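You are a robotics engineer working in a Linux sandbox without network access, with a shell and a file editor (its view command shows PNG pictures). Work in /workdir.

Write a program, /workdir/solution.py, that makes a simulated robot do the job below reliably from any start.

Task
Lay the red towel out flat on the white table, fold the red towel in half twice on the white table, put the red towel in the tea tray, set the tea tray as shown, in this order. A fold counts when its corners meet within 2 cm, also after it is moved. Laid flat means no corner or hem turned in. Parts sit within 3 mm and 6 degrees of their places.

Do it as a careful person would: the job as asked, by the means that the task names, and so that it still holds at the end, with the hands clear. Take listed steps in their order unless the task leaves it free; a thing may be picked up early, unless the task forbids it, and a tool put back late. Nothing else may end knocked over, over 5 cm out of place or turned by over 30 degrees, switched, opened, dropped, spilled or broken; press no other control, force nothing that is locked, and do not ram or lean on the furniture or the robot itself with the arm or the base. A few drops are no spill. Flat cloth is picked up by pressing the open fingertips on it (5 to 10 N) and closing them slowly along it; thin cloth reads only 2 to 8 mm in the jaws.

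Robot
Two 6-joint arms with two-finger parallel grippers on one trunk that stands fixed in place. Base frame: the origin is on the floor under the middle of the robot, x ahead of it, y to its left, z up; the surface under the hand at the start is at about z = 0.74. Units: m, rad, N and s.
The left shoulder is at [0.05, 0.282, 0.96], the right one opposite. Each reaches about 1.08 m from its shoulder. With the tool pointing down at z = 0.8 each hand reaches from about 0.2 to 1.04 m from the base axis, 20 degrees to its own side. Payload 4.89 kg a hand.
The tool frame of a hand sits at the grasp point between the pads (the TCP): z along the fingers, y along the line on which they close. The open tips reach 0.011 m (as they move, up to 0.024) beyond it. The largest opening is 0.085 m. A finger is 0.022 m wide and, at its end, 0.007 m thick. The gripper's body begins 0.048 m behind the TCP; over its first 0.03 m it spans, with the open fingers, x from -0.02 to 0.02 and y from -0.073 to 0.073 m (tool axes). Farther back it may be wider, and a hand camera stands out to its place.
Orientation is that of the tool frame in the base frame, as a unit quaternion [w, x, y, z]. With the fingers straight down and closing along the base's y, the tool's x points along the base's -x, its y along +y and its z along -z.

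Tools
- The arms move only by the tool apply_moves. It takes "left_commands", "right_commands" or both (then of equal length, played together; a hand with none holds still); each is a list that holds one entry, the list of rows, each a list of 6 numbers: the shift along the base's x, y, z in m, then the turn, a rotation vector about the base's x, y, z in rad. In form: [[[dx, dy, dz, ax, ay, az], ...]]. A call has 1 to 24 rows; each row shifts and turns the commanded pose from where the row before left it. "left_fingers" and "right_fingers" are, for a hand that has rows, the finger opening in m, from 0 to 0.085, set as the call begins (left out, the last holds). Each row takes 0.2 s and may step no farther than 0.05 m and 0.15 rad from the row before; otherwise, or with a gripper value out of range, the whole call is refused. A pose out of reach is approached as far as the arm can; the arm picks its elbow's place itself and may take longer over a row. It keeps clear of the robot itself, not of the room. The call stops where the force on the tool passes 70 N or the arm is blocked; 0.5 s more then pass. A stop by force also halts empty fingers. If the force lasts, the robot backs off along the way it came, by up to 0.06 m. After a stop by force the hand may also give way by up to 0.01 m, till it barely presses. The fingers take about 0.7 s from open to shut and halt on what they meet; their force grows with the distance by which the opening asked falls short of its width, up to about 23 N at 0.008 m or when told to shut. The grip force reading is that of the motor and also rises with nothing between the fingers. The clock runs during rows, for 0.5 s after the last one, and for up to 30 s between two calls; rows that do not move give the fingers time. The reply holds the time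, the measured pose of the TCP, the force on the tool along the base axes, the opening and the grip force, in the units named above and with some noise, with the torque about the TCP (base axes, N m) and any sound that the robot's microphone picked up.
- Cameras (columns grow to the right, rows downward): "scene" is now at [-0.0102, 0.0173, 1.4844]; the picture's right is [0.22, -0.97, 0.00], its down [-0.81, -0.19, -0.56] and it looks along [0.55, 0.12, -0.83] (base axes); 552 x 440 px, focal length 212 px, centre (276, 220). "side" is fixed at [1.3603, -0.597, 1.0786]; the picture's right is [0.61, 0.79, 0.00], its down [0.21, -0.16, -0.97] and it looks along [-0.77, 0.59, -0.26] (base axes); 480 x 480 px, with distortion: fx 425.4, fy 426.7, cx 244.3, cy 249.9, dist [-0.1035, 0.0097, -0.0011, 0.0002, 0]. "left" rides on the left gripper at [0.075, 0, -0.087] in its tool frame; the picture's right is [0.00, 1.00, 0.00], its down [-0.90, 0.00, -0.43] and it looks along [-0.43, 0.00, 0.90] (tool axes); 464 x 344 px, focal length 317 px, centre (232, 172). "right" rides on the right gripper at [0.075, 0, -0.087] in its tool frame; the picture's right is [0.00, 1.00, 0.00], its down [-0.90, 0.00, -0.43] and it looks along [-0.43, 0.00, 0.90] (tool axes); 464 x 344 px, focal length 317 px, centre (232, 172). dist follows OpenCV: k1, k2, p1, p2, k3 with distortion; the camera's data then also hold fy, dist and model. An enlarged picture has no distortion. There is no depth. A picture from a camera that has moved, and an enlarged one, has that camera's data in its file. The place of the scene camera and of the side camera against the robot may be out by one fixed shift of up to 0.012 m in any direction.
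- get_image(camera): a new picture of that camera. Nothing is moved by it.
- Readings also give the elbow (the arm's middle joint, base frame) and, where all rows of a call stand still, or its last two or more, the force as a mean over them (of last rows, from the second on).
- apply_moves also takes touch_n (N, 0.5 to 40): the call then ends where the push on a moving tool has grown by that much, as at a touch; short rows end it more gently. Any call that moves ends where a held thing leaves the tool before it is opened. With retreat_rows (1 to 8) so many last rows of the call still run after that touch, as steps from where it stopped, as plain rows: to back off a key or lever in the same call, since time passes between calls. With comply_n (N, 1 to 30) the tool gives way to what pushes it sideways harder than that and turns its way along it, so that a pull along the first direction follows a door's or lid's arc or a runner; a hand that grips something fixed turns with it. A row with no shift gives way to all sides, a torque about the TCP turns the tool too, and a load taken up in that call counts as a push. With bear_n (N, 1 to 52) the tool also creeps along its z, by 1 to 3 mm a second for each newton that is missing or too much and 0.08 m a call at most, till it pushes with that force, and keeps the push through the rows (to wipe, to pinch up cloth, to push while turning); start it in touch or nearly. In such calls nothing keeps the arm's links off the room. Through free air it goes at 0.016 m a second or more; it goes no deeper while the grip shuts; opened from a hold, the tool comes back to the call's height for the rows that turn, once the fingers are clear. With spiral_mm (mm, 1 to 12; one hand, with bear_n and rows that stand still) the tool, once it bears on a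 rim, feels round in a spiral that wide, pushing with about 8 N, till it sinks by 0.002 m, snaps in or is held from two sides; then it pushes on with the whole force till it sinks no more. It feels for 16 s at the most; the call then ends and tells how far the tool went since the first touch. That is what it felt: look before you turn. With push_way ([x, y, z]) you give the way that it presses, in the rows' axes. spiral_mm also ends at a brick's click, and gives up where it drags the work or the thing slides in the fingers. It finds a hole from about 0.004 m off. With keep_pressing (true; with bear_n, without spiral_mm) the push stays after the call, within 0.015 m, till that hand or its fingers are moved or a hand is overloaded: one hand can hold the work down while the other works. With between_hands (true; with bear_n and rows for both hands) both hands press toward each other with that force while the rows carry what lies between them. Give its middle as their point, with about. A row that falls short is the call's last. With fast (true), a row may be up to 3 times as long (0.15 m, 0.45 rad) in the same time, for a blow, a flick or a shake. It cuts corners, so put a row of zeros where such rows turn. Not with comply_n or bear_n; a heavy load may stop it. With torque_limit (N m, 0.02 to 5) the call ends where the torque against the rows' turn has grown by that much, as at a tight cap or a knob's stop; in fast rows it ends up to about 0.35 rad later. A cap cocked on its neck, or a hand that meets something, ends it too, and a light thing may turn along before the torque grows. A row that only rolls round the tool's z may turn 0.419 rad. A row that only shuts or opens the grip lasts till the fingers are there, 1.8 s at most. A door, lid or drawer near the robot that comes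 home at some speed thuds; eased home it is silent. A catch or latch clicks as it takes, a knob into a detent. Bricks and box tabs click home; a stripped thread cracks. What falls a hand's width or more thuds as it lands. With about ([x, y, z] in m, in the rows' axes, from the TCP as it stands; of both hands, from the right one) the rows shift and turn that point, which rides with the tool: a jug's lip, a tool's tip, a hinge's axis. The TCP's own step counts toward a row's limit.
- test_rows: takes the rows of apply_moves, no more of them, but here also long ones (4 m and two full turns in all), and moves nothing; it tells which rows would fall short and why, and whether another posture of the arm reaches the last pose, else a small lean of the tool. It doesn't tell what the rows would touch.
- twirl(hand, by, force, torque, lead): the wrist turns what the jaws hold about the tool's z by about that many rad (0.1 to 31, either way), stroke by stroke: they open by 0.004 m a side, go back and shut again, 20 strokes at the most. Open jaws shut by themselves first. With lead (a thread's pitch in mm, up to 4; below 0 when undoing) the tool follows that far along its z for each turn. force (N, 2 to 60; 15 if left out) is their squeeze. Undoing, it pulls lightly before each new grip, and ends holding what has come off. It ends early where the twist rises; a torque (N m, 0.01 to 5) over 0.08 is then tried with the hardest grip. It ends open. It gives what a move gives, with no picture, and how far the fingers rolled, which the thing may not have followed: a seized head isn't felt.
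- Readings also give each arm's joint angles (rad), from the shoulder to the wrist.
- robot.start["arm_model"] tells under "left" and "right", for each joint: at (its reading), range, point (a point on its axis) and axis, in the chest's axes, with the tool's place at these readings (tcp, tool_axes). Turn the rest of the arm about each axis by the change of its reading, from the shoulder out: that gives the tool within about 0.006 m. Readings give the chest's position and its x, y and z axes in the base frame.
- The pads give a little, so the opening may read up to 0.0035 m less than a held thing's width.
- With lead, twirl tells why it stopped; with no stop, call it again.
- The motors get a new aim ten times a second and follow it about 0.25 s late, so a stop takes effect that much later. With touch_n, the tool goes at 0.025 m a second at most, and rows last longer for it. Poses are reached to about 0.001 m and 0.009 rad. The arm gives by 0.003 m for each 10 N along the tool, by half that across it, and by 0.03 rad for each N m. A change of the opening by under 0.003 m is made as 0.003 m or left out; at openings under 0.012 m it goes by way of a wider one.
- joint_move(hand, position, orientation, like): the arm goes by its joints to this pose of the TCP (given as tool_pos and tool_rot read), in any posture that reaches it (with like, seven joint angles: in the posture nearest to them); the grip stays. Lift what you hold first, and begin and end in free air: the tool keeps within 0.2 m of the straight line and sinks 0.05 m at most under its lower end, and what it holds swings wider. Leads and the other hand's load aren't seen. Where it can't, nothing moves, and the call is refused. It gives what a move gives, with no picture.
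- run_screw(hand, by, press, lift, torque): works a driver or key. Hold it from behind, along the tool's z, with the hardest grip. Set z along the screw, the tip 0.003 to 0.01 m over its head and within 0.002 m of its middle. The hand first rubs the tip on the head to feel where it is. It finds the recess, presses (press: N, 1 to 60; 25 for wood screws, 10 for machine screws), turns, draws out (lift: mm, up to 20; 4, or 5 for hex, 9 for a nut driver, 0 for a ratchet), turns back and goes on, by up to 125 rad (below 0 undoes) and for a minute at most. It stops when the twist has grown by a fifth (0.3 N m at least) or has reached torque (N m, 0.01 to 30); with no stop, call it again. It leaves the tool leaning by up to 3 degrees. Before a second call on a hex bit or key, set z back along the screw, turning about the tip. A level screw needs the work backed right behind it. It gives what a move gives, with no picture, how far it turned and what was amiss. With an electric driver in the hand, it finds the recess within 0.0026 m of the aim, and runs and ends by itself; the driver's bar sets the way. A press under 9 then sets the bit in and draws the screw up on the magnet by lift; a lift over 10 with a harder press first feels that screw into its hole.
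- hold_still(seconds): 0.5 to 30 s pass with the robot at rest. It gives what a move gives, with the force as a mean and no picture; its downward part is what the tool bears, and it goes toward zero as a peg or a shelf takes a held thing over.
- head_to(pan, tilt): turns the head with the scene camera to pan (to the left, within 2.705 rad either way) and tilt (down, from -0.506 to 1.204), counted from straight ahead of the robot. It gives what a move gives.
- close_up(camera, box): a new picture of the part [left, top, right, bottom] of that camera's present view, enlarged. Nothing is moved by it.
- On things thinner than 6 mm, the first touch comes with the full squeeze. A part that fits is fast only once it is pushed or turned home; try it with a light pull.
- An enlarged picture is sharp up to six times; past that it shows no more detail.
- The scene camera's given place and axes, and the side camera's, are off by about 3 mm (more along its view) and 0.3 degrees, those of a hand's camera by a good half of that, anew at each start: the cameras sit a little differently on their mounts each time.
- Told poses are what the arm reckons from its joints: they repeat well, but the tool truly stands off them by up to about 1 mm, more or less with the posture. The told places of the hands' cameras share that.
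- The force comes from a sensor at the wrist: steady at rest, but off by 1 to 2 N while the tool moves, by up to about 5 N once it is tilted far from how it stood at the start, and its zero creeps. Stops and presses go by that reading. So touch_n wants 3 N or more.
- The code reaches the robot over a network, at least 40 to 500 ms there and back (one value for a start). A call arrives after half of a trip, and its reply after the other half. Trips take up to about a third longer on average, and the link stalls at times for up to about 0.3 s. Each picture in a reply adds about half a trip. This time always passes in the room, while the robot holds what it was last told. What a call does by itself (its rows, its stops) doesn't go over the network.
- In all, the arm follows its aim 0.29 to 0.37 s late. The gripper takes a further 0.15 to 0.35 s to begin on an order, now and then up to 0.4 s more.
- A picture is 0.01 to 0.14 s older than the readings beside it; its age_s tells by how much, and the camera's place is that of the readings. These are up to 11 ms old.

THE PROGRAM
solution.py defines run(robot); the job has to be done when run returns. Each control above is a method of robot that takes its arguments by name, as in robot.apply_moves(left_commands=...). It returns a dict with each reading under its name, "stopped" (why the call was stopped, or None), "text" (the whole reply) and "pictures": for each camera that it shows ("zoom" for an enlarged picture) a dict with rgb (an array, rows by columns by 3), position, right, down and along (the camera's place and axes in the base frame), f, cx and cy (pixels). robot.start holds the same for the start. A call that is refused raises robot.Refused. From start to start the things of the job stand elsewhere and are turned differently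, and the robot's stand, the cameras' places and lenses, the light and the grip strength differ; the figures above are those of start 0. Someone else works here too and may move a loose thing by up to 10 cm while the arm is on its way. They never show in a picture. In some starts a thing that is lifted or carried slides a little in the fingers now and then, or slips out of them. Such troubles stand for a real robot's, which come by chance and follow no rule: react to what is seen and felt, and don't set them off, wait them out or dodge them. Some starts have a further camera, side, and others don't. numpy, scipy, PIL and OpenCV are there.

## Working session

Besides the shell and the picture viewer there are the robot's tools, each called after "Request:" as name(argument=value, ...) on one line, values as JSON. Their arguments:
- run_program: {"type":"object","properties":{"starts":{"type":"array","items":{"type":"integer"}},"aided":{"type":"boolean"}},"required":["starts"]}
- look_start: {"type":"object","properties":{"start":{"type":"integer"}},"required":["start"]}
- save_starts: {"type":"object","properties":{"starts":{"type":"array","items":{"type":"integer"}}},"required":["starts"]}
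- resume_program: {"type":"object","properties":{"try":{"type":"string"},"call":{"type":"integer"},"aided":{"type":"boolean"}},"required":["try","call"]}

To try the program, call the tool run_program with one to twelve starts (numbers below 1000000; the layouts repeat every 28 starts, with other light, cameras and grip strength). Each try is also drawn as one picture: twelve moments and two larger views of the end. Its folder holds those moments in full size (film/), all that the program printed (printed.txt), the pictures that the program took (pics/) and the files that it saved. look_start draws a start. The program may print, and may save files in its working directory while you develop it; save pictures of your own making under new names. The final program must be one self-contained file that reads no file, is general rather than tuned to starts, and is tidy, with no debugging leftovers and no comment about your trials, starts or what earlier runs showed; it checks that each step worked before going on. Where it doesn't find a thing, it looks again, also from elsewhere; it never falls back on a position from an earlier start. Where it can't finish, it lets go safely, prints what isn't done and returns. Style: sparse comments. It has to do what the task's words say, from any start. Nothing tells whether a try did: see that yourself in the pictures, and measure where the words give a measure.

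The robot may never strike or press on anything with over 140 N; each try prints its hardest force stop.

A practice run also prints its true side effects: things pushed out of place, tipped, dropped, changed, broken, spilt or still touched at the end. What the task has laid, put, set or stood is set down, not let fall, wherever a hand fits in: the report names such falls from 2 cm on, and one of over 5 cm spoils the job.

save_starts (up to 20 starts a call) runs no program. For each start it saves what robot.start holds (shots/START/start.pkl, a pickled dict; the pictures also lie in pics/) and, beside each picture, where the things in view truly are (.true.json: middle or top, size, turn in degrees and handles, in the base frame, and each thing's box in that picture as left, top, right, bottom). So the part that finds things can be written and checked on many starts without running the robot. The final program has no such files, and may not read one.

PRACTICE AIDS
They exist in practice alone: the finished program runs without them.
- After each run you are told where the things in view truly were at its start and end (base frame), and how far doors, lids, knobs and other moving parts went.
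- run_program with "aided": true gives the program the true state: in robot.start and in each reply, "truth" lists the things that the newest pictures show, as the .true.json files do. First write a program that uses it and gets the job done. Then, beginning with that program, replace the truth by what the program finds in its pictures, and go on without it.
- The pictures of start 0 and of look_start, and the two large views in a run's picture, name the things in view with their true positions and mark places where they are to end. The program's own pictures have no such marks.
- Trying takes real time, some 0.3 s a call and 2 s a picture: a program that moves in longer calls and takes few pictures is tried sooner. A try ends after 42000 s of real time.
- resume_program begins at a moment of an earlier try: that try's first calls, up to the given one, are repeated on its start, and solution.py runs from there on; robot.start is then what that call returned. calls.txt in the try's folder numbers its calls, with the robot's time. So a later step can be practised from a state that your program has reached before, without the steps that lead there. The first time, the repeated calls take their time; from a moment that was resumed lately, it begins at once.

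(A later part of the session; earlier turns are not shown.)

```bash
cd /workdir; cat src/a_base.py src/b_arms.py
```

```text
"""Lay the red towel flat, fold it twice, put it in the tea tray and set the tray."""
from collections import namedtuple
from contextlib import suppress
from itertools import permutations

import cv2
import numpy as np
from scipy import ndimage, signal
from scipy.spatial.transform import Rotation

HANDS = ("left", "right")
SIDE = {"left": 1, "right": -1}
TABLE_Z = 0.74
CLOTH_Z = TABLE_Z + 0.002
OPEN = 0.085
TIP = 0.024  # shut fingertips beyond the TCP
DOWN = np.diag([-1.0, 1.0, -1.0])
X, Y = np.eye(2)


class Trouble(Exception):
    """A step did not work."""


def turn(x=0.0, y=0.0, z=0.0):
    return Rotation.from_rotvec([x, y, z]).as_matrix()


def unit(v):
    return np.asarray(v, float) / max(np.linalg.norm(v), 1e-9)


def heading(angle):
    return np.array([np.cos(angle), np.sin(angle)])


def bearing(v):
    return float(np.arctan2(v[1], v[0]))


def left_of(v):
    return np.array([-v[1], v[0]])


def wrap(angle):
    return (angle + np.pi) % (2 * np.pi) - np.pi


def dist(a, b):
    return float(np.linalg.norm(np.subtract(a, b)))


def disc(radius):
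    r = int(round(radius))
    return (np.hypot(*np.mgrid[-r:r + 1, -r:r + 1]) <= r + 0.3).astype(np.uint8)


class View:
    """A hand-camera picture with its geometry."""

    def __init__(self, picture, opening=OPEN):
        self.rgb = self.balanced(np.asarray(picture["rgb"], np.float32))
        self.origin = np.asarray(picture["position"], float)
        self.axes = np.array([picture["right"], picture["down"], picture["along"]], float)
        self.f = picture["f"]
        self.centre = np.array([picture["cx"], picture["cy"]]) - 0.5
        rows, cols = np.indices(self.rgb.shape[:2])
        below, beside = (rows - self.centre[1]) / self.f, abs(cols - self.centre[0]) / self.f
        above_fingers = below < 0.05 + 8 * opening ** 2
        self.clear = (above_fingers | (beside < 4 * opening - 0.025)).astype(np.float32)

    @staticmethod
    def balanced(rgb):
        """The picture with the colour cast of the table taken out."""
        px = rgb.reshape(-1, 3)
        px = px[(px.max(1) > 90) & (px.max(1) < 252)]
        tint = 1 - px.min(1) / px.max(1)
        grey = px[tint < np.clip(np.percentile(tint, 10) + 0.07, 0.22, 0.36)] if len(px) else px
        if len(grey) < 500:
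            return rgb
        cast = np.median(grey / grey.mean(1, keepdims=True), axis=0)
        clipped = np.clip((rgb.min(2, keepdims=True) - 235) / 20, 0, 1)
        return (rgb / (cast + (1 - cast) * clipped)).astype(np.float32)

    def project(self, points):
        d = (np.asarray(points, float) - self.origin) @ self.axes.T
        return self.centre + self.f * d[..., :2] / np.maximum(d[..., 2:], 1e-3)

    def sample(self, image, points):
        uv = self.project(points).astype(np.float32)
        flat = uv.reshape(-1, uv.shape[-2], 2)
        got = cv2.remap(image, flat[..., 0], flat[..., 1], cv2.INTER_LINEAR)
        return got.reshape(uv.shape[:-1] + image.shape[2:])

    def sees(self, points):
        return self.sample(self.clear, points) > 0.99


class Grid:
    """Square cells on a level plane; rows run along x and columns along y."""

    def __init__(self, low, high, step):
        self.low, self.step = np.asarray(low, float), step
        self.x = np.arange(low[0], high[0], step)
        self.y = np.arange(low[1], high[1], step)

    def points(self, z):
        x, y = np.meshgrid(self.x, self.y, indexing="ij")
        return np.stack([x, y, np.full_like(x, z)], -1)

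    def place(self, cells):
        return self.low + self.step * np.asarray(cells, float)

    def at(self, image, xy):
        cells = np.moveaxis((np.asarray(xy) - self.low) / self.step, -1, 0)
        return ndimage.map_coordinates(image.astype(np.float32), cells, order=1)


# ---------------------------------------------------------------- arms

def pose(xy, z, yaw=0.0, lean=(0.0, 0.0)):
    """Place of the shut fingertips, the way the camera faces, and the way the fingertips lean."""
    return np.array([xy[0], xy[1], z, yaw, lean[0], lean[1]], float)


def shifted(p, xy=(0.0, 0.0), z=0.0):
    return p + pose(xy, z)


def rotation(p):
    return turn(x=p[5], y=-p[4]) @ turn(z=p[3]) @ DOWN


def tcp(p):
    return p[:3] - TIP * rotation(p)[:, 2]


def arm_span(hand, p):
    """How far the arm's two long links stretch for a pose, and their bearing."""
    along = rotation(p)[:, 2]
    wrist = tcp(p) - 0.242 * along - [0.06, 0.42 * SIDE[hand], 0.96]
    pan = bearing(wrist) + SIDE[hand] * np.arcsin(min(1, 0.134 / np.linalg.norm(wrist[:2])))
    joint = wrist - 0.1 * unit(np.cross(along, [-np.sin(pan), np.cos(pan), 0]))
    return np.hypot(joint[:2] @ heading(pan), joint[2]), pan


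def in_reach(hand, p):
    return arm_span(hand, p)[0] < 0.803


def can_roll(hand, p):
    return abs(arm_span(hand, p)[1] - p[3]) < 2.9


def eased(hand, p, away=None):
    """The pose, leaned outward as far as the arm needs to reach it."""
    if away is None:
        away = unit([p[0], max(0.0, p[1] - 0.42 * SIDE[hand])])
    options = [p + pose((0, 0), 0, lean=more * away) for more in np.arange(0, 1.3 - p[4], 0.03)]
    return next((q for q in options if in_reach(hand, q)),
                min(options, key=lambda q: arm_span(hand, q)[0]))


def viewpoint(hand, at, height, yaw=0.0, least=-0.25):
    """A pose whose camera, at a height over the table, looks as steeply down on a place as reach allows."""
    for lean in np.arange(least, 0.8, 0.05):
        back = height * np.tan(0.25 + lean) - 0.111 * np.sin(lean) - 0.075 * np.cos(lean)
        p = pose(at - back * heading(yaw), TABLE_Z + height - 0.111 * np.cos(lean) + 0.075 * np.sin(lean),
                 yaw, lean * heading(yaw))
        if in_reach(hand, p):
            break
    return p


class Arms:
    def __init__(self, robot):
        self.robot = robot
        self.now = dict(robot.start)

    def call(self, tool, **args):
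        try:
            reply = getattr(self.robot, tool)(**args)
        except self.robot.Refused as refusal:
            raise Trouble(f"{tool} was refused: {refusal}") from refusal
        self.now.update(reply)
        return reply

    def width(self, hand):
        return self.now[hand + "_grip_width"]

    def force(self, hand):
        return np.array(self.now[hand + "_contact_force"])

    def pose(self, hand):
        w, x, y, z = self.now[hand + "_tool_rot"]
        axes = Rotation.from_quat([x, y, z, w]).as_matrix()
        tips = np.array(self.now[hand + "_tool_pos"]) + TIP * axes[:, 2]
        lean = unit(axes[:2, 2]) * np.arctan2(np.linalg.norm(axes[:2, 2]), -axes[2, 2])
        yaw = bearing((turn(x=lean[1], y=-lean[0]).T @ axes @ DOWN)[:, 0])
        joints = self.now[hand + "_joint angles"]
        rolled = SIDE[hand] * (joints[-1] - joints[0])
        return pose(tips, tips[2], rolled + wrap(yaw - rolled), lean)

    def look(self, hand):
        return View(self.call("get_image", camera=hand)["pictures"][hand], self.width(hand))

    def rows(self, paths, speed, starts=None):
        """Rows that take the hands through their poses in step, and the poses at which they end."""
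        trails = {hand: [starts[hand] if starts else self.pose(hand)] for hand in paths}
        for k in range(max(len(path) for path in paths.values())):
            legs = {hand: (trails[hand][-1], eased(hand, path[min(k, len(path) - 1)]))
                    for hand, path in paths.items()}
            count = 1
            for a, b in legs.values():
                way, swing = dist(a[:3], b[:3]), dist(a[3:], b[3:])
                count = max(count, way / (0.2 * speed), (way + TIP * swing) / 0.049, swing / 0.135)
            for hand, (a, b) in legs.items():
                trails[hand] += list(np.linspace(a, b, int(np.ceil(count)) + 1)[1:])
        rows = {}
        for hand, trail in trails.items():
            turns = Rotation.from_matrix([rotation(p) for p in trail])
            steps = np.diff([tcp(p) for p in trail], axis=0)
            rows[hand] = np.hstack([steps, (turns[1:] * turns[:-1].inv()).as_rotvec()]).tolist()
        return rows, {hand: trail[-1] for hand, trail in trails.items()}

    def play(self, rows, fingers=None, **options):
        """Run rows; tells why they were stopped, if they were."""
        for first in range(0, max(map(len, rows.values())), 24):
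            args = {hand + "_commands": [part[first:first + 24]] for hand, part in rows.items()}
            if fingers is not None:
                args.update({hand + "_fingers": float(fingers) for hand in rows})
            stopped = self.call("apply_moves", **args, **options)["stopped"]
            if stopped:
                return stopped
        return None

    def move(self, paths, speed=0.25, fingers=None, rest=0):
        paths = {hand: np.atleast_2d(path) for hand, path in paths.items()}
        for _ in range(2):
            rows, ends = self.rows(paths, speed)
            stopped = self.play({hand: part + [[0.0] * 6] * rest for hand, part in rows.items()}, fingers)
            if not (stopped and "in row 1 " in stopped and "left the tool" in stopped):
                break
        if stopped:
            raise Trouble(stopped)
        short = [hand for hand, end in ends.items() if dist(self.pose(hand)[:3], end[:3]) > 0.025]
        if short:
            # The aim stays where the rows left it, so it is brought back to the hand.
            self.play(self.rows({hand: [self.pose(hand)] for hand in short}, speed, ends)[0])
            raise Trouble(f"the {short[0]} hand fell short")

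    def feel(self, hand, goal, newtons, speed=0.05):
        """Creep toward a pose; tells whether something resisted on the way."""
        rows, _ = self.rows({hand: [goal]}, speed)
        stopped = self.play(rows, touch_n=newtons)
        if stopped and "left the tool" in stopped:
            raise Trouble(stopped)
        return bool(stopped)

    def grip(self, hands, opening, rows=4, **options):
        self.play({hand: [[0.0] * 6] * rows for hand in hands}, opening, **options)

    def shift(self, hands, xy=(0.0, 0.0), z=0.0, **options):
        self.move({hand: shifted(self.pose(hand), xy, z) for hand in hands}, **options)

    def travel(self, goals, height, **options):
        """Go to poses by way of a safe height."""
        paths = {}
        for hand, goal in goals.items():
            here = self.pose(hand)
            paths[hand] = [shifted(p, z=max(0.0, height - p[2])) for p in (here, goal)] + [goal]
        self.move(paths, **options)
```

```bash
cd /workdir; cat src/c_outline.py src/d_towel.py
```

```text
# ---------------------------------------------------------------- seeing the towel

LONG, SHORT = 0.455, 0.312
TOP = Grid((0.2, -0.5), (1.3, 0.5), 0.001)
# side: 1 or -1 as the long hem runs to the right or to the left of the way inward, 0 where that is not known
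Corner = namedtuple("Corner", "at inward angle side", defaults=[0])


def redness(view):
    r, g, b = np.moveaxis(cv2.GaussianBlur(view.rgb, (0, 0), 0.6), 2, 0)
    return (r - g - 1.5 * abs(g - b)) / (r + 25) * (r > 45)


def closed(mask):
    return cv2.morphologyEx(mask.astype(np.uint8), cv2.MORPH_CLOSE, disc(8)) > 0


def largest(mask):
    labels, count = ndimage.label(mask)
    if not count:
        return mask
    return ndimage.binary_fill_holes(labels == np.bincount(labels[mask]).argmax())


def sides(frame):
    return np.linalg.norm(frame - np.roll(frame, -1, 0), axis=1)


def bisector(frame, k):
    """The way into a frame from one of its corners."""
    return unit(unit(frame[k - 1] - frame[k]) + unit(frame[(k + 1) % 4] - frame[k]))


def hem_way(corner, side):
    return heading(bearing(corner.inward) - side * np.pi / 4)


class Shape:
    """A patch of the table's grid."""

    def __init__(self, mask, name):
        self.mask = largest(mask)
        self.area = self.mask.sum() * TOP.step ** 2
        if self.area < 0.003:
            raise Trouble(f"the {name} is not in sight")
        contours, _ = cv2.findContours(self.mask.astype(np.uint8), cv2.RETR_EXTERNAL,
                                       cv2.CHAIN_APPROX_NONE)
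        self.cells = contours[0][:, 0, ::-1]
        self.rim = TOP.place(self.cells)
        self.middle = TOP.place(np.argwhere(self.mask).mean(0))

    def frame(self):
        """The corners of the straight-sided figure that fits the rim, from near right anticlockwise."""
        box = cv2.boxPoints(cv2.minAreaRect(self.rim.astype(np.float32))).astype(float)
        box = np.array(sorted(box, key=lambda p: bearing(p - box.mean(0))))
        lines = []
        for a, b in zip(box, np.roll(box, -1, 0)):
            way = unit(b - a)
            along, off = (self.rim - a) @ way / dist(a, b), (self.rim - a) @ left_of(way)
            side = self.rim[(abs(along - 0.5) < 0.42) & (off < 0.035)]
            if len(side) < 20:
                return box
            line = cv2.fitLine(side.astype(np.float32) * 500, cv2.DIST_HUBER, 0, 0.01, 0.001).ravel()
            lines.append((left_of(line[:2]), left_of(line[:2]) @ line[2:] / 500))
        return np.array([np.linalg.solve([m, n], [p, q])
                         for (m, p), (n, q) in zip(lines[-1:] + lines, lines)], float)

    def dents(self, frame, skip=0.0):
        """For each corner of the frame, how far the cloth falls short of the frame's sides around it."""
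        gap = cv2.distanceTransform((~self.mask).astype(np.uint8), cv2.DIST_L2, 5) * TOP.step
        return np.array([max(TOP.at(gap, np.linspace(at + skip * unit(to - at), (at + to) / 2, 80)).max()
                             for to in (frame[k - 1], frame[k - 3])) for k, at in enumerate(frame)])


class Outline(Shape):
    """The towel's shape on the table, each cell taken from the nearest view that sees it."""

    def __init__(self, views, z=CLOTH_Z):
        self.views = list(views)
        points = TOP.points(z)
        self.red = np.zeros(points.shape[:2], np.float32)
        hems = np.zeros_like(self.red)
        nearest = np.full(self.red.shape, np.inf)
        for view in self.views:
            image = np.maximum(redness(view), 0)
            thin = cv2.morphologyEx(image, cv2.MORPH_TOPHAT, disc(3))
            away = np.linalg.norm(points - view.origin, axis=2)
            used = view.sees(points) & (away < nearest)
            self.red[used], hems[used] = view.sample(image, points)[used], view.sample(thin, points)[used]
            nearest[used] = away[used]
        self.seen = np.isfinite(nearest)
        solid = largest(closed(cv2.morphologyEx((self.red > 0.24).astype(np.uint8), cv2.MORPH_OPEN, disc(2))))
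        near = cv2.dilate(solid.astype(np.uint8), disc(12)) > 0
        # The outer stripes are as white as the table; only a thin red hem bounds them.
        super().__init__(closed(near & ((self.red > 0.24) | (hems > 0.045))), "towel")

    def corners(self, radius=35, widest=2.3):
        """Points of the rim with little cloth around them."""
        kernel = disc(radius).astype(np.float32)
        share = cv2.filter2D(self.mask.astype(np.float32), -1, kernel / kernel.sum())
        angles = 2 * np.pi * share[tuple(self.cells.T)]
        offsets = np.argwhere(kernel) - radius
        found = []
        for k in np.argsort(angles):
            if angles[k] > widest:
                break
            if all(dist(self.rim[k], other.at) > 0.04 for other in found):
                around = tuple(np.clip(self.cells[k] + offsets, 0, np.array(self.mask.shape) - 1).T)
                if self.seen[around].mean() > 0.8:
                    found.append(Corner(self.rim[k], unit(offsets[self.mask[around]].mean(0)), angles[k]))
        return found

    def contrast(self, points, way):
        """How strongly the colour changes around points, going the given way."""
        inner = cv2.erode(self.mask.astype(np.uint8), disc(4))
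        slope = sum(part * ndimage.gaussian_filter(self.red, 1.5, order=order)
                    for part, order in zip(way, ((1, 0), (0, 1))))
        return TOP.at(cv2.blur((inner * slope) ** 2, (41, 41)), points)

    def along_stripes(self, points, way):
        """The share of points where the stripes run the given way."""
        ahead, aside = self.contrast(points, way), self.contrast(points, left_of(way))
        return float(np.mean((aside > 3.5 * ahead) & (TOP.at(self.mask, points) > 0.5)))

    def with_side(self, corner):
        """The corner with its long hem, along which the stripes run."""
        spot = [corner.at + 0.035 * corner.inward]
        return corner._replace(side=min((1, -1), key=lambda side: self.contrast(spot, hem_way(corner, side))[0]))


# ---------------------------------------------------------------- handling the towel

Pinch = namedtuple("Pinch", "opening inset")
SHALLOW = Pinch(0.042, 0.037)
DEEP = Pinch(0.048, 0.062)  # since a sharply bent tip keeps its crease
TRAILING = SHORT - 0.04  # cloth that hangs from a held hem
NEAR, FAR = 0.68, 0.99  # the free stretch of the table along x, from the tea set to the end of reach
ROUNDS, PATIENCE = 40, 10  # in all, and of turning the towel over before it is opened out anew
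STRAIGHT, BRUSHED = 0.008, 0.013  # most that a flat hem strays from its line, and a tip that was brushed out
PARKED = pose((0.6, 0.27), 1.09)
HELD, BUNCH = 0.0014, 0.0036  # least opening with cloth in the jaws, and with several layers of it
# Height of the hand and its distance from the free end, as shares of the trailing length.
DRAPE = [(1.07, 0.0), (1.0, 0.0), (0.9, 0.2), (0.7, 0.48), (0.5, 0.69), (0.3, 0.85), (0.15, 0.93), (0.0, 1.0)]


def drape(end, way, length, drag):
    """Poses that lower hanging cloth so that its free end is trailed and never pushed."""
    return [shifted(end, -way * (length * (1 - out) + drag * up), length * up) for up, out in DRAPE]


def within_left_reach(corner):
    return dist(corner.at + 0.035 * corner.inward, (0.06, 0.42)) < 1.0


def table_edge(view):
    """The y of the table's right edge."""
    grid = Grid((0.66, -0.5), (0.95, 0.0), 0.002)
    points = grid.points(TABLE_Z)
    rgb = view.sample(view.rgb, points)
    white = (rgb.max(2) - rgb.min(2) < 0.12 * rgb.max(2)) & (rgb.min(2) > 60) & view.sees(points)
    white = ndimage.binary_opening(white, np.ones((5, 3)))
    rows = white.any(1)
    if rows.mean() < 0.3:
        raise Trouble("the table is not in sight")
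    return float(np.percentile(grid.y[white[rows].argmax(1)], 25))


class Towel:
    def __init__(self, arms):
        self.arms = arms
        self.edge = None  # y of the table's right edge
        self.mid = None  # y of the middle of the spread towel
        self.shunned = []  # places by which opening out was begun in vain
        self.bunched = False  # whether it was last begun by several layers
        self.creased = False  # whether a tip had to be brushed out

    def park_left(self):
        if dist(self.arms.pose("left")[:3], PARKED[:3]) > 0.02:
            self.arms.travel({"left": PARKED}, 0.9, fingers=OPEN)

    def is_free(self, at):
        """Whether a hand can come down there without meeting the tea set or missing the table."""
        return NEAR - 0.015 - 0.06 * (at[1] < self.edge + 0.3) < at[0] < 1.1 and 0 < at[1] - self.edge < 0.54

    def survey(self):
        """The towel's outline, with further looks from elsewhere while it is not on the free stretch."""
        views = []
        for x, aside, lean in ((0.65, 0.0, 0.2), (0.4, -0.08, -0.15), (0.8, 0.12, 0.2)):
            y = aside + (-0.06 if self.mid is None else self.mid)
            self.arms.travel({"left": PARKED, "right": pose((x, y), 1.14, lean=(lean, 0))},
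                             0.95, fingers=OPEN, rest=1)
            views.append(self.arms.look("right"))
            try:
                if self.mid is None:
                    self.edge = table_edge(views[-1])
                    self.mid = self.edge + LONG / 2 + 0.022
                shape = Outline(views)
            except Trouble as trouble:
                print("Looking again:", trouble)
                continue
            if shape.area > 0.07 * LONG * SHORT and (len(views) > 1 or shape.middle[0] > NEAR + 0.04):
                return shape
        raise Trouble("the towel is not in sight")

    def inspect(self, shape):
        """A sharper outline, each hand looking down on its own side."""
        spots = {}
        for hand in HANDS:
            y = self.mid + SIDE[hand] * 0.165
            spots[hand] = pose((min(shape.middle[0] - 0.02, 0.82), y), 1.02, -SIDE[hand] * np.pi / 2,
                               (0.2, SIDE[hand] * 0.1))
        self.arms.travel(spots, 0.9, fingers=OPEN, rest=1)
        return Outline(shape.views + [self.arms.look(hand) for hand in HANDS])

    def touch_pose(self, hand, at, facing):
        """A pose with both fingertips level on the cloth, closing across the way it faces."""
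        # The left wrist has to lean away from the leaflet that stands beside the table's free stretch.
        least = min(0.4, 3.5 * (at[1] - self.mid - 0.155) + 1.8 * max(0.0, at[0] - 0.9)) if hand == "left" else -1.0
        liked = np.array([0.0, max(0.0, least + 0.1)])
        options = []
        for swerve in (0, -0.2, 0.2, -0.45, 0.45, -0.8, 0.8):
            for flip in (0, -np.pi, np.pi, -2 * np.pi, 2 * np.pi):
                yaw = bearing(facing) + swerve + flip
                for lean in np.arange(-0.5, 0.51, 0.05):
                    p = pose(at, CLOTH_Z, yaw, lean * heading(yaw))
                    if p[5] > least:
                        options.append((dist(p[4:], liked) + 1.5 * abs(swerve) + 0.4 * abs(np.sin(flip / 2)), p))
        options = [p for _, p in sorted(options, key=lambda option: option[0]) if can_roll(hand, p)]
        if not options or not self.is_free(at):
            raise Trouble("there is no room for the hand at a corner")
        return next((p for p in options if in_reach(hand, p)), eased(hand, options[0]))

    def pinch(self, spots, opening, newtons):
        """Pinch up the cloth at each spot; tells which hands hold some."""
        arms = self.arms
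        short_by = 0.013 * (opening / OPEN) ** 2
        arms.move({hand: [shifted(p, z=0.04), shifted(p, z=0.003 - short_by)]
                   for hand, p in spots.items()}, speed=0.12, fingers=opening)
        arms.grip(spots, opening, 4, bear_n=newtons)
        arms.grip(spots, 0.0, 4, bear_n=newtons)
        arms.play({hand: [[0, 0, 0.012, 0, 0, 0]] * 2 for hand in spots})
        return [hand for hand in spots if arms.width(hand) > HELD + 0.0004]

    def take(self, corners, shape, pinch=SHALLOW):
        """Take a corner in each of the given hands."""
        corners = dict(corners)
        opening, inset = pinch

        def spots():
            return {hand: self.touch_pose(hand, c.at + inset * heading(bearing(c.inward) + 0.22 * c.side),
                                          hem_way(c, c.side)) for hand, c in corners.items()}

        for _ in range(3):
            self.arms.travel({hand: shifted(p, z=0.12) for hand, p in spots().items()},
                             0.88, fingers=OPEN, rest=1)
            for hand, expected in corners.items():
                close = Outline(shape.views + [self.arms.look(hand)])
                near = [c._replace(side=expected.side) for c in close.corners(widest=3.0)
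                        if dist(c.at, expected.at) < 0.05]
                if not near:
                    raise Trouble("a corner is not where it was")
                corners[hand] = min(near, key=lambda c: c.angle + 20 * dist(c.at, expected.at))
            for hand in self.pinch(spots(), opening, 8):
                del corners[hand]
            if not corners:
                return
            self.arms.grip(corners, opening, 2)
            opening, inset = opening + 0.006, inset + 0.004
        raise Trouble("a corner could not be pinched")

    def holding(self, hands):
        if any(self.arms.width(hand) < HELD for hand in hands):
            raise Trouble("the towel slipped out of the fingers")

    def carry(self, paths, speed=0.15, **options):
        self.arms.move(paths, speed, **options)
        self.holding(paths)

    def stretch(self, x, z, yaws, most):
        """Lift the towel in both hands and draw it taut; tells the gap between the hands."""
        arms = self.arms
        gap = min(dist(arms.pose("left")[:3], arms.pose("right")[:3]), most) - 0.015
        left = self.mid + 0.2
        self.carry({"left": pose((x, left), z, yaws["left"], (0, 0.15)),
                    "right": pose((x, left - gap), z, yaws["right"])}, rest=2)
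        taut = arms.feel("right", shifted(arms.pose("right"), (gap - most) * Y), 3.0)
        self.holding(HANDS)
        return dist(*(arms.pose(hand)[:2] for hand in HANDS)) - 0.006 * taut

    def trail(self, end, z, leans, way, drag):
        """Draw the held hem taut and trail the towel onto the table, the hem's middle ending at a place."""
        yaws = {hand: -SIDE[hand] * np.pi / 2 for hand in HANDS}
        gap = self.stretch(np.clip(end[0] - way * (TRAILING + drag), NEAR + 0.06, 0.88), CLOTH_Z + SHORT + 0.01,
                           yaws, LONG - 0.03)
        paths = {hand: drape(pose(end + SIDE[hand] * gap / 2 * Y, z, yaws[hand], lean), way * X, TRAILING, drag)
                 for hand, lean in zip(HANDS, leans)}
        self.carry({hand: path[0] for hand, path in paths.items()}, rest=3)
        self.carry(paths, 0.13)

    def lay_away(self, corners, shape):
        """Take a hem and carry it away, so that the opposite hem lands near and straight."""
        self.take(corners, shape)
        self.trail((FAR, self.mid + 0.012), CLOTH_Z + 0.008, ((0.5, 0.4), (0.35, 0)), 1, FAR - NEAR + 0.015 - TRAILING)
        self.arms.grip(HANDS, 0.03, 3)
        self.arms.shift(HANDS, 0.02 * X, 0.07)

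    def lay_toward(self, corners, shape):
        """Take the straight near hem, trail the towel out beyond it and wipe the pinches flat."""
        arms, opening = self.arms, SHALLOW.opening
        pull, back = opening / 2 + 0.015, 0.016
        self.take(corners, shape)
        self.trail((NEAR + 0.03 + pull - back, self.mid), CLOTH_Z + 0.017, ((0, 0.25), (0, 0)), -1, 0.08)
        arms.shift(HANDS, back * X, -0.014, speed=0.05)
        for part in (0.0, 0.6, 1.0):
            arms.grip(HANDS, part * opening, 3, bear_n=6)
        arms.play({hand: [[-pull / 4, 0.001 * SIDE[hand], 0, 0, 0, 0]] * 4 for hand in HANDS}, bear_n=4)
        arms.shift(HANDS, z=0.07)

    def left_view(self):
        self.arms.travel({"left": pose((0.77, self.mid + 0.14), 1.07, -np.pi / 2, (0.1, 0.08))},
                         0.9, fingers=OPEN, rest=1)
        return Outline([self.arms.look("left")])

    def best_hem(self, shape, corners, liked, least=0.45):
        """Two corners with a long hem lying on top between them; of two hems the near (1) or the far (-1)."""
        best, best_rank = None, -np.inf
        for left, right in permutations(corners, 2):
            length, way = dist(left.at, right.at), unit(left.at - right.at)
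            if not 0.34 < length < LONG + 0.03 or way[1] < 0.5 or not within_left_reach(left):
                continue
            line = np.linspace(right.at, left.at, 21)[3:-2]
            for side in (1, -1):
                inward = -side * left_of(way)
                bare = np.mean(TOP.at(shape.mask, line - 0.04 * inward) < 0.5)
                score = min(shape.along_stripes(line + 0.035 * inward, way), bare + 0.45)
                score -= sum(0.25 * max(0.0, c.angle - 1.7) for c in (left, right)) + 1.5 * max(0, 0.43 - length)
                if score > least and score + 0.25 * side * liked > best_rank:
                    best_rank = score + 0.25 * side * liked
                    best = {"left": left._replace(side=side), "right": right._replace(side=-side)}
        return best

    def free_corners(self, shape, widest):
        return [c for c in shape.corners(widest=widest) if self.is_free(c.at + 0.035 * c.inward)]

    def far_tips(self, shape):
        """Corners that the left hand can take without meeting the right one."""
        held = self.arms.pose("right")[:2]
        return [c for c in self.free_corners(shape, 2.7) if within_left_reach(c) and c.at[1] > held[1] + 0.15
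                and dist(c.at + DEEP.inset * c.inward, held) > 0.17]

    def hang_out(self, end, length, yaw):
        """Let the towel hang from the right hand; tells the path that trails it toward the table's edge."""
        path = drape(pose(end, CLOTH_Z + 0.01, yaw), unit((-0.2, -1)), length, 0.12)
        self.park_left()
        self.carry({"right": [shifted(self.arms.pose("right"), z=0.2), path[0]]}, 0.22, rest=3)
        return path

    def draw_out(self, yaw):
        """Trail the towel out till its far end has room for the left hand; tells what that hand sees."""
        path = self.hang_out((0.7, self.mid - 0.45), 0.5, yaw)
        for part in (path[:5], path[5], path[6]):
            self.carry({"right": part}, 0.18)
            shape = self.left_view()
            if self.far_tips(shape):
                break
        return shape

    def lay_diagonal(self, way, twist):
        """Draw two opposite corners apart and lay them down, the two loose ones trailing."""
        most = np.hypot(LONG, SHORT) - SHALLOW.inset - DEEP.inset
        yaws = {"left": -np.pi / 2, "right": np.pi / 2 + twist}
        gap = self.stretch(0.82 - 0.06 * way, CLOTH_Z + 0.28, yaws, most)
        end = np.array([0.85 + 0.12 * way, self.mid + 0.185])
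        ends = {"left": pose(end, CLOTH_Z + 0.01, yaws["left"], (0.3, 0.35) if way > 0 else (0, 0.2)),
                "right": pose(end - gap * Y, CLOTH_Z + 0.02, yaws["right"])}
        self.carry({hand: drape(p, way * X, 0.24, 0.035) for hand, p in ends.items()})
        self.arms.grip(["left"], 0.05, 3)
        return end, gap > LONG - 0.04

    def open_out(self, shape):
        """From a heap: take a corner, then the one opposite, till a long hem lies bare."""
        arms = self.arms
        tips = self.free_corners(shape, 3.0)
        if not tips:
            return self.fetch(shape)
        first = shape.with_side(min(tips, key=lambda c: c.angle - 6 * dist(c.at, shape.middle)
                                    + 12 * max(0, c.at[0] - 0.95, c.at[1] - 0.15, self.mid - 0.23 - c.at[1])
                                    + 3 * sum(dist(c.at, at) < 0.07 for at in self.shunned)))
        self.shunned.append(first.at)
        self.park_left()
        self.take({"right": first}, shape)
        self.bunched = arms.width("right") > BUNCH and not self.bunched
        twist = -first.side * np.pi / 4
        tips, wrong, way = [], None, -1
        for least in () if self.bunched else (0.2, 0.2, -0.3):
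            if not tips:
                shape = self.draw_out(0.8 + twist)
                self.shunned.clear()
                tips = self.far_tips(shape)
            if not tips:
                break
            held = arms.pose("right")[:2]
            self.take({"left": max(tips, key=lambda c: dist(c.at, held) - 0.04 * c.angle
                                   - 0.1 * (wrong is not None and dist(c.at, wrong) < 0.08))}, shape, DEEP)
            laid, opposite = self.lay_diagonal(way, twist)
            wrong, way = (None, -way) if opposite else (laid, -1)
            shape = self.left_view()
            in_hand = Corner(arms.pose("right")[:2] - 0.03 * Y, Y, 0.0)
            loose = [c for c in self.free_corners(shape, 2.6)
                     if dist(c.at, in_hand.at) > 0.12 and not (opposite and dist(c.at, laid) < 0.1)]
            hem = self.best_hem(shape, loose + [in_hand], -1, least if opposite else 0.45)
            if hem:
                if hem["right"].at is in_hand.at:
                    del hem["right"]
                else:
                    arms.grip(["right"], 0.05, 3)
                return self.lay_away(hem, shape)
            tips = self.far_tips(shape)
        self.shunned.append(np.array([0.73, self.edge + 0.04]))
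        self.carry({"right": self.hang_out(self.shunned[-1], 0.33, 0.8 + twist)}, 0.18)
        arms.grip(["right"], 0.05, 3)

    def fetch(self, shape):
        """Bring the towel back to the free stretch, held anywhere."""
        arms = self.arms
        depth = cv2.distanceTransform(shape.mask.astype(np.uint8), cv2.DIST_L2, 5)
        depth *= (TOP.y > self.edge + 0.02) & ((TOP.y < self.edge + 0.25) | (TOP.x[:, None] > NEAR))
        if not depth.any():
            raise Trouble("the towel is out of reach")
        spot = eased("right", pose(TOP.place(np.unravel_index(depth.argmax(), depth.shape)), CLOTH_Z))
        arms.travel({"right": shifted(spot, z=0.1)}, 0.9, fingers=0.06)
        arms.feel("right", shifted(spot, z=-0.01), 6)
        for opening in (0.06, 0.0):
            arms.grip(["right"], opening, 4, bear_n=8)
        self.carry({"right": [shifted(spot, z=0.4), pose((0.8, self.mid - 0.05), CLOTH_Z + 0.4)]})
        self.let_go()

    def is_flat(self, shape, slack=BRUSHED):
        frame = shape.frame()
        lack = np.tile([SHORT, LONG], 2) - sides(frame)
        return lack[0::2].max() < 0.011 and lack[1::2].max() < 0.015 and shape.dents(frame).max() < slack

    def near_hem_is_straight(self, shape, slack):
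        frame = shape.frame()
        return shape.dents(frame)[[0, 3]].max() < slack and sides(frame)[3] > LONG - 0.018

    def hooked(self, shape, among):
        """The corners where just the tip is turned in."""
        frame = shape.frame()
        return [k for k in among if STRAIGHT <= shape.dents(frame)[k] < 0.026
                and shape.dents(frame, 0.045)[k] < STRAIGHT and self.is_free(frame[k] + 0.04 * bisector(frame, k))]

    def brush(self, shape, k):
        """Hold the towel down with one hand and sweep the other's fingertips out over a corner."""
        arms, frame = self.arms, shape.frame()
        holder, wiper = HANDS if k < 2 else HANDS[::-1]
        inward, inset = bisector(frame, k), 2 * shape.dents(frame)[k] + 0.024
        end = eased(wiper, pose(frame[k], CLOTH_Z + 0.006, -SIDE[wiper] * np.pi / 2,
                                (0.5 * (k == 2), 0.4 * (wiper == "left"))))
        spots = {holder: pose(frame[k] + 0.33 * unit(frame.mean(0) - frame[k] + 0.2 * inward),
                              CLOTH_Z + 0.006, -SIDE[holder] * np.pi / 2),
                 wiper: shifted(end, inset * inward)}
        arms.travel({hand: shifted(p, z=0.03) for hand, p in spots.items()}, 0.86, fingers=0.0)
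        arms.move(spots, 0.08)
        arms.grip(HANDS, 0.0, 6, bear_n=5)
        arms.play({wiper: [[0, 0, 0.0045, 0, 0, 0]] + [[*(-inward * inset / 8), 0, 0, 0, 0]] * 8})
        arms.shift(HANDS, z=0.07)
        self.creased = True

    def let_go(self):
        """Bring whatever cloth is held down to the table and open the hands."""
        arms = self.arms
        hands = [hand for hand in HANDS if HELD < arms.width(hand) < 0.016]
        if not hands:
            return
        for hand in set(HANDS) - set(hands):
            arms.travel({hand: pose((0.6, 0.27 * SIDE[hand]), 1.09)}, 0.95, fingers=OPEN)
        gap = min(dist(*(arms.pose(hand)[:2] for hand in HANDS)), 0.4) if len(hands) == 2 else 0.0
        paths = {}
        for hand in hands:
            here = arms.pose(hand)
            end = pose((NEAR + 0.06, self.mid + SIDE[hand] * gap / 2), CLOTH_Z + 0.015, here[3],
                       (0, 0.25 * (hand == "left")))
            paths[hand] = [shifted(here, z=max(0.03, 1.0 - here[2]))] + drape(end, -X, 0.2, 0.0)
        arms.move(paths, 0.18)
        arms.grip(hands, 0.05, 3)

    def lay_flat(self):
        """Turn the towel over by its near hem till that hem lands straight, then lay it out by that hem."""
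        patience, laid, hooks, before = PATIENCE, None, [], 1.0
        for _ in range(ROUNDS):
            try:
                self.let_go()
                shape = self.survey()
                covered, slack = shape.area / (LONG * SHORT), BRUSHED if hooks else STRAIGHT
                if covered > 0.75:
                    shape = self.inspect(shape)
                    if self.is_flat(shape, slack):
                        return shape
                trailed = {"away": (0, 3), "toward": range(4)}.get(laid, ())
                hooks = self.hooked(shape, trailed) if covered > 0.75 and not hooks else []
                for k in hooks:
                    self.brush(shape, k)
                if hooks:
                    continue
                hopeful = patience > 0 and covered > min(0.66, before + 0.08)
                hem = hopeful and self.best_hem(shape, self.free_corners(shape, 2.6), 1)
                patience, before = (patience - 1, covered) if hem else (PATIENCE, 0.0)
                ready = laid == "away" and covered > 0.75 and self.near_hem_is_straight(shape, slack)
                laid = "toward" if hem and ready and hem["left"].side > 0 else "away"
                if not hem:
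                    self.open_out(shape)
                elif laid == "toward":
                    self.lay_toward(hem, shape)
                else:
                    self.lay_away(hem, shape)
            except Trouble as trouble:
                print("Trying again:", trouble)
                patience, laid = patience - 2, None
        raise Trouble("the towel does not lie flat")
```

```bash
cd /workdir; cat src/e_fold.py src/g_run.py
```

```text
# ---------------------------------------------------------------- folding

JUT = 0.022  # how far the folded towel is pushed over the table's edge
CREASE = 0.042  # opening for pinching up the first crease
HEMWARD = 0.025  # the strip's end is held nearer to its loose hems, which sag more than its crease


def ends(frame):
    """The middles of a frame's right and left sides."""
    return (frame[0] + frame[1]) / 2, (frame[2] + frame[3]) / 2


class Folder(Towel):
    def close_view(self, at, height=0.44):
        """The outline of the folded towel, from straight above."""
        self.arms.travel({"left": PARKED, "right": viewpoint("right", at, height)}, 0.9, fingers=OPEN, rest=1)
        return Outline([self.arms.look("right")], CLOTH_Z + 0.002)

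    def look_again(self):
        self.let_go()
        shape = self.survey()
        return self.inspect(shape) if shape.area > 0.4 * LONG * SHORT else self.close_view(shape.middle)

    def fold_lengthwise(self, shape):
        """Pinch up both ends of the long middle line, and lay the two halves down as one."""
        arms = self.arms
        right, left = ends(shape.frame())
        half = dist(left, right) / 2 - 0.022

        def bar(middle, z, angle=np.pi / 2, tilt=0.0):
            return {hand: pose(middle + SIDE[hand] * half * heading(angle), z, angle - np.pi * (hand == "right"),
                               (tilt, 0.35 * (hand == "left"))) for hand in HANDS}

        def carry(steps, **options):
            self.carry({hand: [step[hand] for step in steps] for hand in HANDS}, 0.12, **options)

        spots = bar((left + right) / 2, CLOTH_Z, bearing(left - right))
        arms.travel({hand: shifted(p, z=0.1) for hand, p in spots.items()}, 0.88, fingers=CREASE)
        empty = dict(spots)
        for newtons in (8, 10, 10):
            if empty:
                for hand in self.pinch(empty, CREASE, newtons):
                    del empty[hand]
        if empty:
            raise Trouble("the crease could not be pinched")
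        length = (SHORT - CREASE) / 2
        end = np.array([NEAR + 0.045 + CREASE / 2, self.mid])
        path = drape(pose(end, CLOTH_Z + 0.013), -X, length, 0.06)
        top = CLOTH_Z + length + 0.03
        carry([{hand: shifted(p, z=top - CLOTH_Z) for hand, p in spots.items()}, bar(path[0][:2], top, tilt=0.3)], rest=4)
        carry([bar(p[:2], p[2], tilt=tilt) for p, tilt in zip(path, np.linspace(0.3, 0.5, len(path)))])
        arms.grip(HANDS, 0.02, 3)
        arms.shift(HANDS, -0.035 * X, 0.05, speed=0.1)
        return self.inspect(self.close_view(end + 0.5 * length * X))

    def push(self, start, by):
        """Press on the folded towel with open fingers and move it along the table."""
        arms = self.arms
        arms.travel({"left": PARKED, "right": shifted(start, z=0.02)}, 0.86, fingers=OPEN)
        arms.feel("right", shifted(start, z=-0.012), 3)
        arms.grip(["right"], OPEN, 3, bear_n=4)
        count = int(np.linalg.norm(by) / 0.008) + 1
        arms.play({"right": [[*(by / count), 0, 0, 0, 0]] * count}, bear_n=4)
        arms.shift(["right"], z=0.08)

    def slide_out(self, shape, length):
        """Slide the towel till its right end juts over the table's edge."""
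        for slack in (0.004, 0.004, 0.007, 0.01, 0.013):
            right, left = ends(shape.frame())
            by = (self.edge - JUT + length - left[1]) * Y
            if abs(by[1]) < slack:
                return shape
            spot = pose((right[0], self.edge + 0.035 - min(by[1], 0.0)), CLOTH_Z - 0.008, np.pi / 2)
            self.push(spot, by)
            shape = self.close_view(shape.middle + by)
        raise Trouble("the towel does not slide to the table's edge")

    def back_off(self):
        """Let go of the jutting end and bring the hand up."""
        here = self.arms.pose("right")
        self.arms.grip(["right"], 0.05, 3)
        self.arms.move({"right": [shifted(here, -0.06 * Y), pose(here[:2] - 0.1 * Y, 0.9, 0.0, (0, 0.8))]})

    def take_end(self, shape, length, aside=0.0):
        """Take the right end by its faces; tells where the fingertips are, and the place across from them."""
        arms = self.arms
        for _ in range(3):
            shape = self.slide_out(shape, length)
            right, left = ends(shape.frame() + aside * X)
            way = unit(left - right)
            at = right + way * (self.edge - 0.003 - right[1]) / way[1]
            yaw = bearing(way) - np.pi / 2
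            jaws = pose(at, TABLE_Z + 0.003, yaw, 1.4 * way)
            arms.move({"right": [pose(at - 0.1 * way, 0.9, yaw, 0.8 * way), shifted(jaws, -0.08 * way)]}, fingers=0.07)
            arms.move({"right": jaws}, 0.08)
            arms.grip(["right"], 0.0, 5)
            if arms.width("right") > HELD:
                return at, left
            self.back_off()
            shape = self.close_view(shape.middle)
        raise Trouble("the towel's end could not be taken")

    def left_end(self, near):
        """The middle of the strip's left end and the way it points, as the left hand sees them."""
        self.arms.move({"left": viewpoint("left", near, 0.3, -0.8)}, rest=1)
        mask = Outline([self.arms.look("left")], CLOTH_Z + 0.002).mask
        frame = Shape(mask & (TOP.y > TOP.y[mask.any(0)].max() - 0.11), "towel").frame()
        return ends(frame)[1], unit(left_of(frame[2] - frame[3]) + ends(frame)[1] - ends(frame)[0])

    def fold_crosswise(self, shape):
        """Take the strip's right end, draw the strip to the edge and lay that end on the other."""
        arms = self.arms
        length = dist(*ends(shape.frame()))
        at, end = self.take_end(shape, length, HEMWARD)
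        clamped, way = length - dist(at, end), unit(end - at)
        end = end - way * (end[1] - self.edge - length / 2 - 0.035)

        def over(back, up, lean):
            return pose(end - back * way, CLOTH_Z + up, bearing(way) - np.pi / 2, lean * way)

        free, half, last = length - clamped, length / 2, clamped + 0.009
        self.carry({"right": [over(free, 0.02, 1.35), over(free - 0.04, 0.07, 0.9), over(free - 0.12, 0.14, 0.4)]}, 0.1)
        end, way = self.left_end(end)
        end = end + HEMWARD * X
        self.park_left()
        self.carry({"right": [over(half, half - clamped - 0.01, -0.1), over(0.15, 0.12, -0.6),
                              over(last + 0.04, 0.06, -0.8), over(last, 0.035, -0.8)]}, 0.1)
        self.carry({"right": over(last, 0.012, -0.8)}, 0.06)
        arms.grip(["right"], 0.022, 3)
        arms.shift(["right"], 0.05 * way, 0.055, speed=0.08)
        return self.close_view(end - way * half / 2)

    def hang(self, shape):
        """Take the folded towel by its fold and lift it till it hangs; tells where it lay along x."""
        x = self.take_end(shape, LONG / 2)[0][0]
        self.carry({"right": [pose((x, self.edge + out), TABLE_Z + up, 0.0, (0, lean)) for out, up, lean in
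                              ((0.0, 0.03, 1.3), (0.03, 0.1, 1.0), (0.09, 0.17, 0.5), (0.14, 0.26, 0.0))]}, 0.12)
        return x

    def settle(self, shape):
        """Let tucked corners fall out by hanging the folded towel, and lay it back."""
        x = self.hang(shape)
        path = drape(pose((x, self.edge - 0.003), CLOTH_Z + 0.003), -Y, LONG / 2 - JUT, 0.1)
        self.carry({"right": shifted(path[0], z=0.025)}, rest=4)
        self.carry({"right": [p + pose((0, 0), 0, lean=tilt * Y)
                              for p, tilt in zip(path, np.linspace(0.0, 1.4, len(path)))]}, 0.1)
        self.back_off()
        return self.close_view(np.array([x, self.edge + LONG / 4 - JUT]))

    def put_in(self, shape, middle, angle, floor):
        """Lay the folded towel in the tray, whose long way is at an angle."""
        arms = self.arms
        self.hang(shape)
        length, way = LONG / 2 - JUT, heading(angle)
        top = floor + length + 0.05
        path = drape(pose(middle + (LONG / 4 - JUT) * way, floor + 0.014, angle + np.pi / 2), way, length, 0.07)
        self.carry({"right": shifted(path[0], z=top - path[0][2])}, 0.15, rest=4)
        self.carry({"right": [p + pose((0, 0), 0, lean=-tilt * way)
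                              for p, tilt in zip(path, np.linspace(0.0, 0.7, len(path)))]}, 0.1)
        arms.grip(["right"], 0.022, 3)
        arms.shift(["right"], 0.05 * way, 0.055, speed=0.08)

    def is_folded(self, shape, length, slack=0.016):
        """Whether the layers lie so truly on each other that the outline has the size of one."""
        frame = shape.frame()
        more = sides(frame)
        more = np.roll(more, int(more[0] > more[1])) - np.tile((SHORT / 2, length), 2)
        return -0.02 < more.min() and more.max() < slack and shape.dents(frame).max() < slack

    def fold_again(self, shape):
        """The second fold, shaken out where corners may be tucked in."""
        shape = self.fold_crosswise(shape)
        for doubtful in (self.creased, False):
            if (doubtful or not self.is_folded(shape, LONG / 2)) and self.is_folded(shape, LONG / 2, 0.05):
                shape = self.settle(shape)
        return shape


# ---------------------------------------------------------------- the job

STEPS = ["lay the towel flat", "fold it once", "fold it again", "put it in the tray", "set the tray"]


def stow_towel(towel, tea, done):
    """Flatten, fold and put in the towel. A step that fails is tried again if the one before still holds."""

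    def put_in(shape):
        tea.take_stock()
        bay, way = tea.on_tray(TOWEL_BAY), wrap(2 * tea.angle) / 2
        towel.put_in(towel.close_view(shape.middle), bay + 0.008 * heading(way), way, TRAY_FLOOR + 0.002)
        return towel.close_view(bay)

    actions = [None, towel.fold_lengthwise, towel.fold_again, put_in]
    results = [towel.is_flat,
               lambda shape: towel.is_folded(shape, LONG, 0.014),
               lambda shape: towel.is_folded(shape, LONG / 2) and shape.middle[0] > NEAR,
               lambda shape: towel.is_folded(shape, LONG / 2, 0.02) and tea.contains(shape.rim)]
    for _ in range(20):
        if not done:
            shape = towel.lay_flat()
            done.append(STEPS[0])
        step = len(done)
        try:
            shape = actions[step](shape)
        except Trouble as trouble:
            print("Looking again:", trouble)
            shape = None
            with suppress(Trouble):
                shape = towel.look_again()
        if shape and results[step](shape):
            done.append(STEPS[step])
        elif not (shape and results[step - 1](shape)):
            print("Starting over, as this failed:", STEPS[step])
            done.clear()
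        if len(done) == len(results):
            return
    raise Trouble("the towel does not stay folded")


def run(robot):
    arms, done = Arms(robot), []
    towel = Folder(arms)
    try:
        towel.survey()
        tea = TeaSet(arms, towel.edge)
        stow_towel(towel, tea, done)
        tea.set_tray()
        done.append(STEPS[-1])
    except Trouble as trouble:
        print("Stopped:", trouble)
        with suppress(Trouble):
            towel.let_go()
        with suppress(Trouble):
            arms.move({hand: shifted(arms.pose(hand), z=max(0.0, 1.0 - arms.pose(hand)[2])) for hand in HANDS},
                      fingers=OPEN)
    print("Not done: " + ", ".join(STEPS[len(done):]) if len(done) < len(STEPS) else "Done.")
```

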